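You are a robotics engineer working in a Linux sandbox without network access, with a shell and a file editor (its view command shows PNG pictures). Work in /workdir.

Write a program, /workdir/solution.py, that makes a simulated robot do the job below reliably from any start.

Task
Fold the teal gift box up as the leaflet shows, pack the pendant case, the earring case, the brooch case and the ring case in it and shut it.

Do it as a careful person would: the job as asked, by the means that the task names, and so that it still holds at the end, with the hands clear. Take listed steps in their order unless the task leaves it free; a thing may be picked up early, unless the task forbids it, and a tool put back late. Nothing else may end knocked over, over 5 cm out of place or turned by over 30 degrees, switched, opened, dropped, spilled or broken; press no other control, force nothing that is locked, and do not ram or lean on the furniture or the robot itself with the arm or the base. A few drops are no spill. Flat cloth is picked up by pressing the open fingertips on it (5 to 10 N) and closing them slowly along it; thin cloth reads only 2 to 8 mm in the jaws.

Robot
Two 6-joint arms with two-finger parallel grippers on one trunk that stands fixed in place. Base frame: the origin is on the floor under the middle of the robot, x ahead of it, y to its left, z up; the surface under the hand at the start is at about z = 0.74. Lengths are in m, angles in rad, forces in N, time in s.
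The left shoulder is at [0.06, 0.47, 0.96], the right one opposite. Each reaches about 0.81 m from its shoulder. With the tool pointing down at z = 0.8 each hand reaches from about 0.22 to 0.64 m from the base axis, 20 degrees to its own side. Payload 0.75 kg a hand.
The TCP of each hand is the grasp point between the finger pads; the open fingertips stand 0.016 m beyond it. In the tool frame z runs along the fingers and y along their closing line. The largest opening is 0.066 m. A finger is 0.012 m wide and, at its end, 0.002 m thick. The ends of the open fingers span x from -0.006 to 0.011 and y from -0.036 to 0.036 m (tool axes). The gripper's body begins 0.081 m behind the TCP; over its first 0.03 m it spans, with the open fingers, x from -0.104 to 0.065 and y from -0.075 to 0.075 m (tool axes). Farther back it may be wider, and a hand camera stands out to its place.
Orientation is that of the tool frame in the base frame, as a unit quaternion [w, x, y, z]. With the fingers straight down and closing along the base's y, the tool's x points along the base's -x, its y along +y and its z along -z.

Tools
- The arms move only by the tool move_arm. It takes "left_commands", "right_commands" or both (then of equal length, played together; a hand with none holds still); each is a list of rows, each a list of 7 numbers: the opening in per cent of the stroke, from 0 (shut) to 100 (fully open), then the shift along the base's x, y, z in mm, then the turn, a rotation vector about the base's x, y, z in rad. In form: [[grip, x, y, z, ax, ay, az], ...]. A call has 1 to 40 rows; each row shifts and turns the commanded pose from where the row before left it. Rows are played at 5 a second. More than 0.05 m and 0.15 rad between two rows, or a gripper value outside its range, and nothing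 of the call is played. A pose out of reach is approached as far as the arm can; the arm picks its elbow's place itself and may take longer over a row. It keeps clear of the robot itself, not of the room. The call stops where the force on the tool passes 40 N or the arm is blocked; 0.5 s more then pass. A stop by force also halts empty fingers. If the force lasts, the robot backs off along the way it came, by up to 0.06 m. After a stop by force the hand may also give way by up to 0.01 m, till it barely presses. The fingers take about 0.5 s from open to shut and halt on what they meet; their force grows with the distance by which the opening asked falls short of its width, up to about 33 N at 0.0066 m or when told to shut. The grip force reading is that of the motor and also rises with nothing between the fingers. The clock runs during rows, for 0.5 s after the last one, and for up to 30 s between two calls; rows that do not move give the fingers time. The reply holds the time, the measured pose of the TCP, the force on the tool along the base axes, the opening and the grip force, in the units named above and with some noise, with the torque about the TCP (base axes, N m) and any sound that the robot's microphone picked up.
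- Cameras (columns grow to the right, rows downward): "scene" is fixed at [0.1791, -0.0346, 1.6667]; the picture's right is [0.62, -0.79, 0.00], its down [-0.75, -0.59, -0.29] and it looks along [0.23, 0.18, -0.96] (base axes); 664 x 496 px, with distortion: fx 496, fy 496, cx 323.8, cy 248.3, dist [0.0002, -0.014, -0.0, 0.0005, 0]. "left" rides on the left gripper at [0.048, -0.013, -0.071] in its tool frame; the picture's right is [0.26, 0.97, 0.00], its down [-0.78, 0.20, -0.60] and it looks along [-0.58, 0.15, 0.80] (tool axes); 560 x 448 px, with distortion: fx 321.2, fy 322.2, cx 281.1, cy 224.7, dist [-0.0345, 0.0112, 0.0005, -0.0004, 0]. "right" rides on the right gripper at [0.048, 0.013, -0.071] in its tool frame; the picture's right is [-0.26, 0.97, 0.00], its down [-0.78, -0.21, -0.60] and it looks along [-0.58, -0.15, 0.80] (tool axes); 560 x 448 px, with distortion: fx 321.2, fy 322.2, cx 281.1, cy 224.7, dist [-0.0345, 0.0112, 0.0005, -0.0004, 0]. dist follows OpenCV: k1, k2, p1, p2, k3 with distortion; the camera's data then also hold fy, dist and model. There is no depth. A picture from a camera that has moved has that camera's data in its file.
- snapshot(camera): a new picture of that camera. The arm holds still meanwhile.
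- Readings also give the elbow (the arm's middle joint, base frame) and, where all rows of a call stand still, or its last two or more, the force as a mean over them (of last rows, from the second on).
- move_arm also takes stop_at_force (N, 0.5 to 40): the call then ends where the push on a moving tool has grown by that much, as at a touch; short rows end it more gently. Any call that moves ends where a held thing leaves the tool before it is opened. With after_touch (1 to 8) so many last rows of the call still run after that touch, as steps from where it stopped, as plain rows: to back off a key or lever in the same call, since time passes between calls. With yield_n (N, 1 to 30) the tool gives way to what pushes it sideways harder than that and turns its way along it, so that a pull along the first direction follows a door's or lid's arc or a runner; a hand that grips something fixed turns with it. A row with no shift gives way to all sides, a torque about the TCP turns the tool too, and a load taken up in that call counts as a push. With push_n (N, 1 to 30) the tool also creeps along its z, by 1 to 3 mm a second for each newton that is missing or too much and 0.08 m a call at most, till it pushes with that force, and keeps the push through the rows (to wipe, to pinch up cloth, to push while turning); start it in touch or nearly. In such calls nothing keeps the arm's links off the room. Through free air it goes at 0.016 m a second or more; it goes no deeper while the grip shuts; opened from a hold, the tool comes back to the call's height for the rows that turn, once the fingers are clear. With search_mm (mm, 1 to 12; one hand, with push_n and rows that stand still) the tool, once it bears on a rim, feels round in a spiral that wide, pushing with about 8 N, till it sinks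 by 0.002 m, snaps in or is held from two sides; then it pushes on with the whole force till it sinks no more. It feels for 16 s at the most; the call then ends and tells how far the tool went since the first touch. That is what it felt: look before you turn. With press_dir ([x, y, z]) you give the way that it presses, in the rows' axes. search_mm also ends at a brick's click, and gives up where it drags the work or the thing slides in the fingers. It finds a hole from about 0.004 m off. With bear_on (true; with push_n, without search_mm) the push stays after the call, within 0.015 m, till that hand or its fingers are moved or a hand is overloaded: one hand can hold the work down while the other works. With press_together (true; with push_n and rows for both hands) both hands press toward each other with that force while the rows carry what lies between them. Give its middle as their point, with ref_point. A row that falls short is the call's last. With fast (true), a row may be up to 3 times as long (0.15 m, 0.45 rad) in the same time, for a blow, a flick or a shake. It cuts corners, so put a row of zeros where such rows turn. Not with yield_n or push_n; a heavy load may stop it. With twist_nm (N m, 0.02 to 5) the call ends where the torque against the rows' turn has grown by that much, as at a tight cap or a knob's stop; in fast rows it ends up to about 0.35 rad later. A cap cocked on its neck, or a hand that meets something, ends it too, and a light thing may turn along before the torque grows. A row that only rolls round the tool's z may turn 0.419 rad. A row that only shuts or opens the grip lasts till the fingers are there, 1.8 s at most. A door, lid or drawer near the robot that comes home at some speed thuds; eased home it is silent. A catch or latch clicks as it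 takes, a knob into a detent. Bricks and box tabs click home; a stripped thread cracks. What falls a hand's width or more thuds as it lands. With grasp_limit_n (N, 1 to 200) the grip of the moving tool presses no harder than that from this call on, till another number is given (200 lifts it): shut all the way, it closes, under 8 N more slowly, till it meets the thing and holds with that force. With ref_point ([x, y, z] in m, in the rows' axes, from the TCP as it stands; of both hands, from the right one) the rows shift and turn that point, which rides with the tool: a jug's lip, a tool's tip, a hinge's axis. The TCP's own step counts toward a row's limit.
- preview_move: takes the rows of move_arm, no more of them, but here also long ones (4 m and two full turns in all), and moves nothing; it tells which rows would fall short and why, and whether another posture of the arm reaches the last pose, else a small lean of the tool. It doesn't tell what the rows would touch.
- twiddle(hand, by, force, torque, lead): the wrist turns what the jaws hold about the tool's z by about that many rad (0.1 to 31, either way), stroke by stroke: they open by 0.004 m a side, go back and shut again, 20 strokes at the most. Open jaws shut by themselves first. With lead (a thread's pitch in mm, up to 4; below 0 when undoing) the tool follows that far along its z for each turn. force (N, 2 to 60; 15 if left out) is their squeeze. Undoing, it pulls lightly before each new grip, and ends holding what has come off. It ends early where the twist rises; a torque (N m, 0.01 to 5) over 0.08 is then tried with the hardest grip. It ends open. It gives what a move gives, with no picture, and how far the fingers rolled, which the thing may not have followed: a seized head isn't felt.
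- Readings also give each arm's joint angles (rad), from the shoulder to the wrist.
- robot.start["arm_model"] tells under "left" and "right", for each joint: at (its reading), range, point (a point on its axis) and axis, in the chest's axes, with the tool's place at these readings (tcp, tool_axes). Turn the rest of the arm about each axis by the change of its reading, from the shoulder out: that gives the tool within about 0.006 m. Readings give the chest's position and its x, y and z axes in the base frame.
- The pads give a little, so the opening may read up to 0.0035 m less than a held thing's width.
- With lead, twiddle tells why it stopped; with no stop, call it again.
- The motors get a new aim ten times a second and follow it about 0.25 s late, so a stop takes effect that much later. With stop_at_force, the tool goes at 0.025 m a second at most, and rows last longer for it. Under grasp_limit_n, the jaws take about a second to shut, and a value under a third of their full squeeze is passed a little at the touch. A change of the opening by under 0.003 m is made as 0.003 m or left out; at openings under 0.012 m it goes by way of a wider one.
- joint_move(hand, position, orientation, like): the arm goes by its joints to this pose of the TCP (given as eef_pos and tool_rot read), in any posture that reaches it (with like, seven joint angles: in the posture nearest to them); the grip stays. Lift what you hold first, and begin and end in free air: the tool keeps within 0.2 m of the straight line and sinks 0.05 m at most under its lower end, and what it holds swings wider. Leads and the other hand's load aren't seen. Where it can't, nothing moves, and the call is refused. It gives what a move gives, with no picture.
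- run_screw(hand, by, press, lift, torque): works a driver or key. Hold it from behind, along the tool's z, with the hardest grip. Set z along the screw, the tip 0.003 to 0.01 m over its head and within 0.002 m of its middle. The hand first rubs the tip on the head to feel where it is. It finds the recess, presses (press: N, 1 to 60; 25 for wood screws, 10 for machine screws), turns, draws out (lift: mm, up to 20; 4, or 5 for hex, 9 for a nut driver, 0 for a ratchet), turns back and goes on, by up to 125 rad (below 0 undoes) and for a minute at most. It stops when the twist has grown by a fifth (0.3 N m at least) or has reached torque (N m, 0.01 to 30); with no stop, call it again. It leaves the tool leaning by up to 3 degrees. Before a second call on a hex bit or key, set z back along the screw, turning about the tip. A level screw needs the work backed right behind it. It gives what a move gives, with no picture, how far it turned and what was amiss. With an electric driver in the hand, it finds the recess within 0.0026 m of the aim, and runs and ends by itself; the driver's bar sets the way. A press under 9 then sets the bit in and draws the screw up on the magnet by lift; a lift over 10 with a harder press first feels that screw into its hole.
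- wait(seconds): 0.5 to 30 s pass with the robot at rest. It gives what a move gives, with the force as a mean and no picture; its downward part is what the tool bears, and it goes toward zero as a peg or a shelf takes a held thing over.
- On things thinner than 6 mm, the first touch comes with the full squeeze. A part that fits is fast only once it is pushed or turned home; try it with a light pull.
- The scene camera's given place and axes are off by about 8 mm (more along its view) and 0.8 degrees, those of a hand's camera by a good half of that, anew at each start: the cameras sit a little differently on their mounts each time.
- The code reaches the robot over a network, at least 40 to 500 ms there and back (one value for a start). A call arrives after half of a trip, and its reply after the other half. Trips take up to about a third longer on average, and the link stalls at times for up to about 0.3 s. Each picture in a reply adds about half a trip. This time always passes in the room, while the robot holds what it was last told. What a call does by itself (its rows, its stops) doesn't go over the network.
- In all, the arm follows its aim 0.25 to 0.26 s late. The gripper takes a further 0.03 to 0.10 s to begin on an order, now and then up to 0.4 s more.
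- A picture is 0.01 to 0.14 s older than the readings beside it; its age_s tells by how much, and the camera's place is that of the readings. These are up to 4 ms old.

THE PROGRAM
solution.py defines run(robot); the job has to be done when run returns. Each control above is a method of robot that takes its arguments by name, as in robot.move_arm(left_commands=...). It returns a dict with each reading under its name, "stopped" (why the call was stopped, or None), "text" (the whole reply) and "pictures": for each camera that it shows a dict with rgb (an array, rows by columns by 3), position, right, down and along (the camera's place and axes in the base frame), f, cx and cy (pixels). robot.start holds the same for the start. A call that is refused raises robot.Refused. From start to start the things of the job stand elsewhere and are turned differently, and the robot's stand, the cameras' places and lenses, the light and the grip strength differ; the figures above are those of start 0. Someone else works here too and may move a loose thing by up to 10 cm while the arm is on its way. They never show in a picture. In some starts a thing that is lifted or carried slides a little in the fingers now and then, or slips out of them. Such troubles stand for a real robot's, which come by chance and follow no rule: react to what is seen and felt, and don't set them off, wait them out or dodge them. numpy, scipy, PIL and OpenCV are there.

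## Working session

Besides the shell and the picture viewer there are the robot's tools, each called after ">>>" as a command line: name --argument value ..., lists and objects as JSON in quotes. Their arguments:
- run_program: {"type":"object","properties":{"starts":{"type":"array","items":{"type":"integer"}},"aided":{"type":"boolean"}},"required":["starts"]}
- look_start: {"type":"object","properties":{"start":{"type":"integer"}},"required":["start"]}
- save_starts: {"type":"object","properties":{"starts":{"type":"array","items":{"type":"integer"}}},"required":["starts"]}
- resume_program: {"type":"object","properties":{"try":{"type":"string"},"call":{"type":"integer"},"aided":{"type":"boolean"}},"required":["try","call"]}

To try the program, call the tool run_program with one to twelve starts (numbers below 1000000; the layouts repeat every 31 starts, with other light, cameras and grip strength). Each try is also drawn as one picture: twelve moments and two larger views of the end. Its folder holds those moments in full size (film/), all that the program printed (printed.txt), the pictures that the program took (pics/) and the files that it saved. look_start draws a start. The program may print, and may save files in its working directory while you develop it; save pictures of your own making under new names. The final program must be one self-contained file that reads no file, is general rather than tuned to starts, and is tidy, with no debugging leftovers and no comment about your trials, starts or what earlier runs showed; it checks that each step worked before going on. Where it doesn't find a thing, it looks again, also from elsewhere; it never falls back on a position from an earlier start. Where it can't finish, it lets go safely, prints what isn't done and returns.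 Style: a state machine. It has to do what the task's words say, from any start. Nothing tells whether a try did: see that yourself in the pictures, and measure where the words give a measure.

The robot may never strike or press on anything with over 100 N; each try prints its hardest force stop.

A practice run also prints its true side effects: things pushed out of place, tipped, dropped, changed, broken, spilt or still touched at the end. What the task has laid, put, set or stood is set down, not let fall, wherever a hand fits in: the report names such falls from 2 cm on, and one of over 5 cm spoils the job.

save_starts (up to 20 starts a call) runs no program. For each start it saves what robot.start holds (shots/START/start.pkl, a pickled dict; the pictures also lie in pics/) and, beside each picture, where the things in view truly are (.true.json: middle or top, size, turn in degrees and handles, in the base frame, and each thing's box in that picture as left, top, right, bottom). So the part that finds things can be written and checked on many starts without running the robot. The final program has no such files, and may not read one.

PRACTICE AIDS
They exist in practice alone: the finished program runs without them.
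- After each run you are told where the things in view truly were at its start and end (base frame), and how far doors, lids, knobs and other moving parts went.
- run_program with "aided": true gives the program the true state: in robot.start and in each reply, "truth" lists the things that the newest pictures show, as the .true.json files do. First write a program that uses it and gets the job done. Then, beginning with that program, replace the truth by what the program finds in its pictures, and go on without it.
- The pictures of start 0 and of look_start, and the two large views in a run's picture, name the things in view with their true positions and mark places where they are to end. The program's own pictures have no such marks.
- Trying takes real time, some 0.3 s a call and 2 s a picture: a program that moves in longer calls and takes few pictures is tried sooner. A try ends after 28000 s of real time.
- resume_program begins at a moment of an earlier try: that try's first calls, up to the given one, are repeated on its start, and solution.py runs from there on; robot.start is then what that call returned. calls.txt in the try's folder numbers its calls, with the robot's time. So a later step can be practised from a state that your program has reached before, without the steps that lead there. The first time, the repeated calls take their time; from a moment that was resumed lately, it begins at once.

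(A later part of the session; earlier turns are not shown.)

>>> resume_program --try "038_start14" --call 337 --aided true

```text
start 14: the program ran to its end; ended at 985 s after 83 calls; force stops 0; side effects: set box lid is still touched; picture: runs/047_start14/film.png
truly, at the start (base frame, m): teal gift box middle [0.374, 0.113, 0.741], turned -55.0 degrees; pendant case middle [0.412, -0.235, 0.752], turned 6.0 degrees; teal gift box inside top [0.376, 0.114, 0.743], turned -55.0 degrees; earring case middle [0.494, -0.232, 0.752], turned -4.0 degrees; brooch case middle [0.409, -0.155, 0.752], turned -1.0 degrees; ring case middle [0.491, -0.152, 0.752], turned 10.0 degrees; order tray middle [0.451, -0.193, 0.744], turned 2.0 degrees; polishing cloth middle [0.458, -0.447, 0.756], its own corners [[0.374, -0.413, 0.741], [0.354, -0.495, 0.742], [0.524, -0.445, 0.741], [0.495, -0.322, 0.741]], 32% lying open; teal gift box front wall middle [0.303, 0.063, 0.741], turned to -0.0 degrees (shut 90.0, open 0.0); teal gift box wall top middle [0.284, 0.05, 0.741], turned to -0.0 degrees (shut 90.0, open 0.0); teal gift box inner wall middle [0.265, 0.037, 0.741], turned to 0.0 degrees (shut 90.0, open 0.0); teal gift box left front ear middle [0.241, 0.15, 0.741], turned to -0.0 degrees (shut 90.0, open 0.0); teal gift box left side middle [0.313, 0.2, 0.741], turned to 0.0 degrees (shut 90.0, open 0.0); teal gift box right front ear middle [0.363, -0.025, 0.741], turned to -0.0 degrees (shut 90.0, open 0.0); teal gift box right side middle [0.435, 0.026, 0.741], turned to 0.0 degrees (shut 90.0, open 0.0); teal gift box back wall middle [0.445, 0.163, 0.741], turned to -0.0 degrees (shut 90.0, open 0.0)
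truly, at the end (base frame, m): teal gift box middle [0.392, -0.051, 0.741], turned -5.0 degrees; pendant case middle [0.421, -0.262, 0.752], turned 10.0 degrees; teal gift box inside top [0.392, -0.049, 0.743], turned -5.0 degrees; earring case middle [0.502, -0.253, 0.752], turned 1.0 degrees; brooch case middle [0.412, -0.183, 0.752], turned 3.0 degrees; ring case middle [0.493, -0.174, 0.752], turned 15.0 degrees; teal gift box lid middle [0.395, -0.018, 0.823], turned to 62.4 degrees (shut 90.0, open 0.0); teal gift box wall top middle [0.387, -0.114, 0.782], turned to 80.4 degrees (shut 90.0, open 0.0); teal gift box lid flap middle [0.39, -0.078, 0.867], turned to 35.9 degrees (shut 90.0, open 0.0); teal gift box front wall middle [0.387, -0.118, 0.762], turned to 89.3 degrees (shut 90.0, open 0.0); teal gift box inner wall middle [0.387, -0.111, 0.763], turned to 98.4 degrees (shut 90.0, open 0.0); teal gift box right front ear middle [0.449, -0.119, 0.762], turned to 89.5 degrees (shut 90.0, open 0.0); teal gift box right lid wing middle [0.476, -0.036, 0.814], turned to 89.5 degrees (shut 90.0, open 0.0); teal gift box back wall middle [0.398, 0.021, 0.761], turned to 73.9 degrees (shut 90.0, open 0.0); teal gift box left lid wing middle [0.312, -0.023, 0.814], turned to 89.8 degrees (shut 90.0, open 0.0); teal gift box right back ear middle [0.461, 0.008, 0.762], turned to 88.0 degrees (shut 90.0, open 0.0)
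truly, parts that move: teal gift box front wall turns from 90 (shut) to 0 (open) degrees: -0 at the start, -0 to 90.2 on the way, 89.3 at the end; teal gift box wall top turns from 90 (shut) to 0 (open) degrees: -0 at the start, -0 to 80.7 on the way, 80.4 at the end; teal gift box inner wall turns from 90 (shut) to 0 (open) degrees: 0 at the start, 0 to 98.4 on the way, 98.4 at the end; teal gift box left front ear turns from 90 (shut) to 0 (open) degrees: -0 at the start, -0 to -0 on the way, -0 at the end; teal gift box left side turns from 90 (shut) to 0 (open) degrees: 0 at the start, 0 to 88.6 on the way, 88.6 at the end; teal gift box right front ear turns from 90 (shut) to 0 (open) degrees: -0 at the start, -0 to 89.5 on the way, 89.5 at the end; teal gift box right side turns from 90 (shut) to 0 (open) degrees: 0 at the start, 0 to 88.7 on the way, 88.6 at the end; teal gift box back wall turns from 90 (shut) to 0 (open) degrees: -0 at the start, -0.2 to 90.7 on the way, 73.9 at the end
```

```bash
cd /workdir && ./L 200 | grep -v " look " | sed 's/[LR][BFs] [0-9]*?* //g; s/fr [0-9]*?* top 8[0-9]?*//; s/w [0-9.]* g [0-9.]* //' | tail -34
```

```text
356 hold r tip [-24.8 116.    3.6] miss [-0.  -3.1 -0.1] F [-2.4 -6.  14.4] | box 347 -48 742 y-5 t0  in 98 Lw 90 Rw 90 flap 20
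362 down l tip [  1.  250.8  10.8] miss [1.  2.  0.3] F [-3.4  1.3  1.4] | box 347 -48 742 y-5 t0  in 98 Lw 90 Rw 90 flap 20
363 to 52 l tip [  0.6 234.   23.7] miss [ 0.6  2.4 -1.1] F [-2.4  4.9 -4.1] | box 347 -48 742 y-6 t0  in 98 lid 2 Lw 90 Rw 90 flap 40
364 to 73 l tip [  0.7 229.5  27.8] miss [ 0.7  4.2 -2.8] F [-1.6  6.6 -3.7] | box 347 -48 742 y-6 t0  in 98 lid 3 Lw 90 Rw 90 flap 50
365 to 105 l tip [  1.7 217.8  29. ] miss [ 1.7  5.  -3. ] F [-4.9  8.4  2.6] | box 346 -48 742 y-6 t0  in 98 lid 1 Lw 90 Rw 90 flap 92
366 back l tip [ -0.1 235.   20.3] miss [-0.1 -0.4 -0.4] F [ 1.4 -0.8  1.4] | box 346 -48 742 y-6 t0  in 98 Lw 90 Rw 90 flap 46
== checkpoint flap call 369
plan 5.5s ('left', [0.17, 0.0, 0.5, -1.0], array([ 64.5, -63. ,  59.4]), 4, array([332. ,  -5.3, -46.1]))
383 pinch l tip [-82.3 168.8  15.8] miss [-0.4 -1.2 -0.2] F [ 4.  -0.9  0.7] | box 334 -4 742 y-45 t0  bk -0 lid -1 Lw 97 Rw 90? flap 46
384 up l tip [-81.9  55.2 103.4] miss [-0.   4.5 -1.2] F [-10.9   6.1   1.3] | box 334 -4 743 y-45 t1  bk 80 lid 6 Lw 98 Rw 90? flap 46
386 back l tip [-83.1 135.   78.9] miss [-1.2 -1.  -0.5] F [ 7.  -1.6 -1. ] | box 335 -4 742 y-45 t1  bk 32 lid 0 Lw 90 Rw 90? flap 46
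== checkpoint back call 391
plan 6.8s ('left', [0.0, 0.524, 0.0, 1.0], array([ 30. , -72.5,  56.9]), 4, array([397.8,  -6.1,  -5.5]))
402 hold r tip [ 30.2 -59.4  47.1] miss [ 0.2 -0.2 -0.1] F [-0.7 -0.9 21.1] | box 397 -8 742 y-5 t0  bk 30 lid -0? Lw 90? Rw 90? flap 46?
404 to 48 l tip [-0.  10.4 95.8] miss [-0.   1.9 -0.7] F [-4.3  5.5  2.1] | box 396 -9 743 y-5 t2  bk 91 lid 46 Lw 90 Rw 90 flap 46
406 left l tip [-0.9  7.5 95.2] miss [-0.9 -1.1 -1.3] F [-3.   2.1  2.2] | box 395 -15 741 y-5 t0  bk 91 lid 45 Lw 90 Rw 90 flap 46
407 to 70 l tip [-1.2 -7.6 71. ] miss [-1.2 -0.2 -0.7] F [-3.9  3.8  2.6] | box 395 -15 741 y-5 t0  bk 91 lid 66 Lw 90 Rw 90 flap 46
== checkpoint k70 call 407
408 tuck r tip [ 31.1 -79.6  69.4] miss [ 1.1 -5.6 -3.6] F [-3.3 -7.4  1.8] | box 395 -15 741 y-5 t0  bk 91 lid 67 Lw 90 Rw 90 flap 51
409 tuck r tip [ 33.5 -72.4  61.6] miss [ 3.5 -8.4 -7.4] F [ -3.  -12.8  -1.6] | box 397 -15 741 y-4 t0  bk 90 lid 67 Lw 90 Rw 90 flap 69
410 tuck r tip [ 33.5 -62.4  55.3] miss [ 3.5 -9.4 -9.7] F [ -0.6 -11.9  -4.9] | box 397 -15 741 y-4 t0  bk 91 lid 66 Lw 90 Rw 90 flap 92
411 to 73 l tip [ 1.  -8.5 71.1] miss [1.  0.8 4.6] F [-3.9  6.6 10. ] | box 397 -16 741 y-4 t0  bk 91 lid 66 Lw 90 Rw 90 flap 104
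411 tuck r tip [ 33.5 -57.7  52.8] miss [ 3.5 -4.7 -4.2] F [ 0.1 -7.6 -2.6] | box 397 -16 741 y-4 t0  bk 91 lid 66 Lw 90 Rw 90 flap 104
412 to 77 l tip [ 1.  -9.8 69.1] miss [1. 1. 8.] F [-5.8  8.9 13.5] | box 397 -17 741 y-4 t0  bk 91 lid 68 Lw 90 Rw 90 flap 106
412 tuck r tip [ 33.  -57.8  49.1] miss [ 3.  -3.8 -3.4] F [ 4.6 -2.7 -3.9] | box 397 -17 741 y-4 t0  bk 91 lid 68 Lw 90 Rw 90 flap 106
413 to 81 l tip [  1.3 -11.2  68.8] miss [ 1.3  0.8 13.1] F [-8.7 11.4 16.7] | box 397 -18 741 y-5 t0  bk 91 lid 68 Lw 90 Rw 90 flap 106
413 tuck r tip [ 32.9 -59.3  48.8] miss [ 2.9 -3.3 -3.7] F [10.8  1.5 -4.7] | box 397 -18 741 y-5 t0  bk 91 lid 68 Lw 90 Rw 90 flap 106
414 left l tip [ -1.  -11.6  53.8] miss [-1.   0.4 -1.9] F [-0.3  1.2  2.8] | box 395 -18 741 y-6 t0  bk 88 lid 83 Lw 90 Rw 90 flap 49
415 90 l tip [ -1.2 -13.2  47.3] miss [-1.2  0.   4.1] F [-4.1  4.2 11.4] | box 395 -17 741 y-6 t0  bk 91 lid 86 Lw 90 Rw 90 flap 32
416 press l tip [ -0.6 -13.7  46.2] miss [-0.6 -0.5  3. ] F [-1.4  1.5 14.4] | box 396 -17 741 y-6 t0  bk 91 lid 86 Lw 90 Rw 90 flap 21
== checkpoint shut call 416
417 up l tip [  1.2 -15.3  55.9] miss [ 1.2 -2.1  2.7] F [ 3.8 -4.2 -2. ] | box 397 -21 741 y-6 t0  bk 89 lid 80 Lw 90 Rw 90 flap 36
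418 up l tip [ -1.8 -13.   80.8] miss [-1.8  0.1 -2.4] F [-0.1  0.4 -3.7] | box 393 -34 741 y-5 t0  bk 81 lid 66 Lw 90 Rw 90 flap 36
420 later l tip [  1.2 -15.   89.8] miss [ 1.2 -1.9  6.6] F [ 0.8 -1.3 -1.8] | box 392 -51 741 y-5 t0  bk 74 lid 62 Lw 90 Rw 90 flap 36
```

```bash
cd /workdir && ls && wc -l src/*.py dev.py ex.py && cat mk.sh L && cat src/a_geom.py
```

```text
L
__pycache__
an_fric.py
calib_arm.py
calib_shape.py
dev.py
dev0.py
dry.py
e1.py
e10.py
e11.py
e12.py
e13.py
e14.py
e15.py
e16.py
e17.py
e18.py
e19.py
e2.py
e3.py
e4.py
e5.py
e6.py
e7.py
e8.py
e9.py
ex.py
kin.py
lay.py
lib.py
mk.sh
mont.py
pics
runs
shots
solution.py
src
src_old1
start0
t.py
t1.py
t10.py
t11.py
t12.py
t13.py
t14.py
t2.py
t3.py
t4.py
t5.py
t6.py
t7.py
t8.py
t9.py
tv.py
v
  295 src/a_geom.py
  335 src/b_vision.py
  197 src/c_motion.py
  245 src/d_plan.py
  173 src/e_strokes.py
  156 src/f_acts.py
   65 dev.py
  123 ex.py
 1589 total
#!/bin/bash
cd /workdir; cat src/[a-z]_*.py dev.py "$@" > solution.py; python3 -m py_compile solution.py
#!/bin/bash
d=$(ls -d /workdir/runs/*/ | tail -1); echo $d; cat $d/log.txt | sed 's/ look \(.\) \([0-9/FAIL]*\) box \([^ ]* [^ ]* [^ ]*\).*|/ look \1 \2 \3 |/' | cut -c1-${1:-200}
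from collections import namedtuple
from functools import partial
from itertools import combinations, product

import cv2
import numpy as np
from scipy.ndimage import binary_dilation, map_coordinates
from scipy.spatial import ConvexHull, cKDTree
from scipy.spatial.distance import cdist
from scipy.spatial.transform import Rotation

MM = 0.001
DEG = np.pi / 180
TABLE_Z = 0.74
EX, EY, EZ = np.eye(3)
DOWN = np.diag([-1.0, 1.0, -1.0])          # fingers straight down, closing along y


# ---------------------------------------------------------------- rigid frames

def unit(v):
    v = np.asarray(v, float)
    return v / np.linalg.norm(v, axis=-1, keepdims=True)


def turn(rotvec):
    return cv2.Rodrigues(np.asarray(rotvec, float))[0]


def rotvec_of(rot):
    return Rotation.from_matrix(rot).as_rotvec()


def frame(rot=None, pos=(0, 0, 0)):
    out = np.eye(4)
    if rot is not None:
        out[:3, :3] = rot
    out[:3, 3] = pos
    return out


def inverse(pose):
    return frame(pose[:3, :3].T, -pose[:3, :3].T @ pose[:3, 3])


def carry(pose, points):
    return np.asarray(points, float) @ pose[:3, :3].T + pose[:3, 3]


def placed(place):
    """The frame of a thing on the table at (x, y, yaw), or of each of many."""
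    place = np.asarray(place, float)
    out = np.zeros(place.shape[:-1] + (4, 4)) + frame(pos=(0, 0, TABLE_Z))
    out[..., :2, 3] = place[..., :2]
    out[..., 0, 0] = out[..., 1, 1] = np.cos(place[..., 2])
    out[..., 1, 0], out[..., 0, 1] = np.sin(place[..., 2]), -np.sin(place[..., 2])
    return out


def swing(point, rotvec):
    """The motion that turns about an axis through a point."""
    rot = turn(rotvec)
    return frame(rot, point - rot @ point)


def shifted(pose, shift):
    return frame(pose[:3, :3], pose[:3, 3] + shift)


def between(a, b, share):
    rot = turn(share * rotvec_of(b[:3, :3] @ a[:3, :3].T)) @ a[:3, :3]
    return frame(rot, a[:3, 3] + share * (b[:3, 3] - a[:3, 3]))


def gap(a, b):
    """Distance and angle from one pose to another."""
    return np.linalg.norm(b[:3, 3] - a[:3, 3]), np.linalg.norm(rotvec_of(b[:3, :3] @ a[:3, :3].T))


def wrap(angle):
    return (angle + np.pi) % (2 * np.pi) - np.pi


# ---------------------------------------------------------------- the arms

class Chain:
    """Kinematics of one arm, with the small errors that set it apart from its readings.

    The errors are: six joint offsets, a shift of the shoulder, two link lengths and two sags.
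    """

    ERRORS = np.array([0.03] * 6 + [0.003] * 3 + [0.001] * 2 + [0.0005] * 2)
    UPPER = np.array([0.05955, 0.0, 0.3])
    FORE, HAND = 0.3, 0.1998
    EASY = np.array([-3.054, -1.815, 0.4, -3.054, 0.15, -3.054])
    HIGH = np.array([3.054, 1.221, 3.106, 3.054, 2.199, 3.054])

    def __init__(self, side):
        self.sign = -1 if side == "left" else 1
        self.shoulder = np.array([0.06, -0.47 * self.sign, 0.96])

    def links(self, q, errors=None):
        """The tool's pose, the joints' axes and a point on each of them."""
        shoulder, upper, fore, s = self.shoulder, self.UPPER, self.FORE, self.sign
        if errors is not None:
            q = q + errors[:6]
            q[1:3] += errors[11:13] * self.weight_torques(q)
            shoulder, upper, fore = shoulder + errors[6:9], upper + errors[9] * EZ, fore + errors[10]
        waist = turn(s * q[0] * EZ)
        elbow = shoulder + waist @ turn(q[1] * EY) @ upper
        arm = waist @ turn((q[1] + q[2]) * EY)
        wrist = elbow + fore * arm[:, 2]
        rolled = arm @ turn(s * q[3] * EZ)
        tool = rolled @ turn(q[4] * EY) @ turn(s * q[5] * EZ)
        axes = np.array([s * EZ, waist[:, 1], waist[:, 1], s * arm[:, 2], rolled[:, 1], s * tool[:, 2]])
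        points = np.array([shoulder, shoulder, elbow, wrist, wrist, wrist])
        return frame(tool, wrist + self.HAND * tool[:, 2]), axes, points

    def pose(self, q, errors=None):
        return self.links(q, errors)[0]

    def weight_torques(self, q):
        """Roughly what the arm's own weight puts on shoulder and elbow, in N m."""
        upper = 0.05955 * np.cos(q[1]) + 0.3 * np.sin(q[1])
        slope = q[1] + q[2]
        hand = np.sin(slope) * np.cos(q[4]) + np.cos(slope) * np.sin(q[4]) * np.cos(q[3])
        elbow = 3.6 * np.sin(slope) + 0.58 * hand
        return np.array([21.2 * upper + elbow, elbow])

    def joints(self, pose, errors=None):
        """The joint readings at which the tool has this pose (or each of many); NaN where it is out of reach."""
        q, aim = self._solve(pose), pose
        for _ in range(3 if errors is not None else 0):
            if np.isfinite(q).all():
                aim = aim @ inverse(self.pose(q, errors)) @ pose
                q = self._solve(aim)
        return q

    def _solve(self, pose):
        x, y, z = np.moveaxis(pose[..., :3, 3] - self.HAND * pose[..., :3, 2] - self.shoulder, -1, 0)
        upper, crank = np.linalg.norm(self.UPPER), np.arctan2(self.UPPER[0], self.UPPER[2])
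        cos_bend = (x * x + y * y + z * z - upper ** 2 - self.FORE ** 2) / (2 * upper * self.FORE)
        bend, heading = np.arccos(np.where(abs(cos_bend) <= 1, cos_bend, np.nan)), np.arctan2(y, x)
        lean = np.arctan2(np.hypot(x, y), z) - np.arctan2(self.FORE * np.sin(bend), upper + self.FORE * cos_bend)
        cos, sin = (f(np.stack([heading, lean + bend]))[..., None] for f in (np.cos, np.sin))
        out = cos[0] * pose[..., 0, :3] + sin[0] * pose[..., 1, :3]
        across = cos[0] * pose[..., 1, :3] - sin[0] * pose[..., 0, :3]
        under, along = cos[1] * out - sin[1] * pose[..., 2, :3], sin[1] * out + cos[1] * pose[..., 2, :3]
        s = self.sign
        return np.stack([s * heading, lean - crank, bend + crank, s * np.arctan2(across[..., 2], under[..., 2]),
                         np.arccos(np.clip(along[..., 2], -1, 1)), s * np.arctan2(along[..., 1], -along[..., 0])], -1)

    def room(self, q):
        """How far a posture (or each of many) is from the joint limits, a stretched elbow and a straight wrist."""
        return np.nan_to_num(np.minimum(q - self.EASY, self.HIGH - q).min(axis=-1), nan=-1.0)


STROKE = 0.066
TIP = np.array([4.0, 0.0, 16.0]) * MM      # the middle of the shut fingertips in the tool frame


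def finger_hull(side, opening):
    """Corners of one finger in the tool frame; side is +1 or -1 along the closing line."""
    rings = [(16, -1, 9, 0, 2), (-36, -22, 21, 5, 23), (-58, -29, 32, 7, 26), (-75, -22, 24, 7, 26)]
    return np.array([(x * MM, side * (opening / 2 + y * MM), z * MM)
                     for z, x0, x1, y0, y1 in rings for x in (x0, x1) for y in (y0, y1)])


def block(x0, x1, y0, y1, z0, z1):
    return np.array([(x, y, z) for x in (x0, x1) for y in (y0, y1) for z in (z0, z1)]) * MM


PALM = [block(-35, 32, -76, 76, -110, -74), block(-32, 32, -30, 30, -200, -110),
        block(-106, -30, -24, 24, -135, -80), block(30, 66, -26, 26, -100, -62)]
PLATFORM = block(-100, 182, -600, 600, 700, 824)


# ---------------------------------------------------------------- the box
# Box frame: origin under the middle of the floor, x to the right side, y to the lid, z up.

CARD = 3.0 * MM


class Panel:
    """A flat piece of the blank: its hinge and its convex parts, as they lie before folding.

    A part is a list of corners in mm, anticlockwise. A third entry marks an edge that is not a cut.
    """

    def __init__(self, parent, pivot, axis, *parts, holes=()):
        self.parent = parent
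        self.pivot = np.array([pivot[0] * MM, pivot[1] * MM, CARD / 2])
        self.axis = np.array([axis[0], axis[1], 0.0])
        self.parts, self.holes = parts, holes


def mirrored(part):
    marks = [corner[2:] for corner in part]
    return [(-part[i][0], part[i][1], *marks[i - 1]) for i in reversed(range(len(part)))]


def blank_panels():
    slot = [(29, -62.2), (65.6, -62.2), (65.6, -57.5), (29, -57.5)]
    tab = [(32, -155.8), (63, -155.8), (64.5, -152.9, 1), (30.5, -152.9)]
    panels = {
        "floor": Panel(None, (0, 0), (0, 0), [(-86.4, -66.6, 1), (86.4, -66.6, 1), (86.4, 66.6, 1), (-86.4, 66.6, 1)],
                       holes=(slot, mirrored(slot))),
        "front": Panel("floor", (0, -66.6), (-1, 0),
                       [(-86.8, -106.7, 1), (86.8, -106.7), (86.8, -66.6, 1), (-86.8, -66.6)]),
        "top": Panel("front", (0, -106.7), (-1, 0),
                     [(-85, -113.5, 1), (85, -113.5), (85, -106.7, 1), (-85, -106.7)]),
        "inner": Panel("top", (0, -113.5), (-1, 0),
                       [(-80.6, -152.9), (80.6, -152.9), (83.7, -113.5, 1), (-83.7, -113.5)], tab, mirrored(tab)),
        "back": Panel("floor", (0, 66.6), (1, 0), [(-86.6, 66.6, 1), (86.6, 66.6), (86.6, 106.8, 1), (-86.6, 106.8)]),
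        "lid": Panel("back", (0, 106.8), (1, 0),
                     [(-81.8, 106.8, 1), (81.8, 106.8, 1), (81.8, 230.1, 1), (-81.8, 230.1, 1)]),
        "flap": Panel("lid", (0, 230.1), (1, 0), [(-77.3, 230.1, 1), (77.3, 230.1), (65.9, 261.6), (-65.9, 261.6)]),
    }
    side = [(86.4, -66), (126.5, -66), (126.5, 63.2), (86.4, 63.2, 1)]
    front_ear = [(89.5, -116.6), (114.4, -116.6), (124.5, -96.6), (124.5, -63.2, 1), (89.5, -63.2)]
    back_ear = [(89.5, 63.2, 1), (124.5, 63.2), (124.5, 89.8), (114.6, 109.5), (89.5, 109.5)]
    wing = [(81.8, 111), (88, 112.3), (95, 116.5), (102, 124.5), (108.3, 135), (114, 147), (114, 210.6),
            (81.8, 223.2, 1)]
    for name, s, copy in (("right", 1, list), ("left", -1, mirrored)):
        panels[name + " side"] = Panel("floor", (s * 86.4, 0), (0, -s), copy(side))
        panels[name + " front ear"] = Panel(name + " side", (0, -63.2), (-1, 0), copy(front_ear))
        panels[name + " back ear"] = Panel(name + " side", (0, 63.2), (1, 0), copy(back_ear))
        panels[name + " wing"] = Panel("lid", (s * 81.8, 179), (0, -s), copy(wing))
    return panels


PANELS = blank_panels()
CREASES = [name for name in PANELS if name != "floor"]


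def panel_frames(floor, angles):
    """For each panel, the motion from the flat blank to where it is now."""
    frames = {"floor": floor}
    for name in CREASES:
        panel = PANELS[name]
        frames[name] = frames[panel.parent] @ swing(panel.pivot, panel.axis * angles.get(name, 0.0))
    return frames


def hinged_on(name):
    """The creases between the floor and this panel."""
    return [] if name == "floor" else hinged_on(PANELS[name].parent) + [name]


class Solid:
    """A convex slab of the blank as half-spaces, with points along its edges."""

    def __init__(self, panel, part, hole=False):
        self.panel = panel
        self.corners = np.array([corner[:2] for corner in part]) * MM
        ahead = np.roll(self.corners, -1, axis=0) - self.corners
        out = unit(np.c_[ahead[:, 1], -ahead[:, 0], np.zeros(len(part))])
        self.normals = np.r_[[EZ, -EZ], out]
        self.offsets = np.r_[CARD + hole * 1e-4, 0.0, (out[:, :2] * self.corners).sum(axis=1)]
        self.teal = np.array([not hole] * 2 + [len(corner) > 2 for corner in part])
        self.vertices = np.array([(*corner, z) for z in (0, CARD) for corner in self.corners])
        points, tangents = [], []
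        for start, step in zip(self.corners, ahead):
            length = np.linalg.norm(step)
            count = int((length - 3 * MM) / (4 * MM))
            for share in 0.5 + (np.arange(count) - (count - 1) / 2) * 4 * MM / length:
                for z in (CARD,) if hole else (0.0, CARD):
                    points.append((*(start + share * step), z))
                    tangents.append((*(step / length), 0.0))
        self.points, self.tangents = np.reshape(points, (-1, 3)), np.reshape(tangents, (-1, 3))
        spans = zip(self.corners.min(axis=0), self.corners.max(axis=0))
        grid = np.array([(*spot, 0) for spot in product(*(np.arange(low, high, 9 * MM)[1:] for low, high in spans))])
        grid = grid.reshape(-1, 3)
        within = grid[(grid @ self.normals.T <= self.offsets).all(axis=1)]
        self.cloud = np.r_[within, self.points[::4], self.vertices[:len(part)]] + CARD / 2 * EZ


SOLIDS = ([Solid(name, part) for name, panel in PANELS.items() for part in panel.parts]
          + [Solid("floor", part, hole=True) for part in PANELS["floor"].holes])
OUTLINE_ENDS = np.cumsum([len(solid.corners) for solid in SOLIDS])[:-1]


def cast(frames, origin, rays):
    """For each ray: the depth of the first hit on the blank, and whether that spot is teal."""
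    depth, teal = np.full(len(rays), np.inf), np.zeros(len(rays), bool)
    for solid in SOLIDS:
        pose = frames[solid.panel]
        normals = solid.normals @ pose[:3, :3].T
        slope = rays @ normals.T
        reach = (solid.offsets + normals @ (pose[:3, 3] - origin)) / np.where(abs(slope) < 1e-9, 1e-9, slope)
        entry = np.where(slope <= -1e-9, reach, -np.inf)
        first = entry.max(axis=1)
        hit = (first < np.where(slope > -1e-9, reach, np.inf).min(axis=1)) & (first > 0) & (first < depth)
        depth[hit], teal[hit] = first[hit], solid.teal[entry[hit].argmax(axis=1)]
    return depth, teal
```

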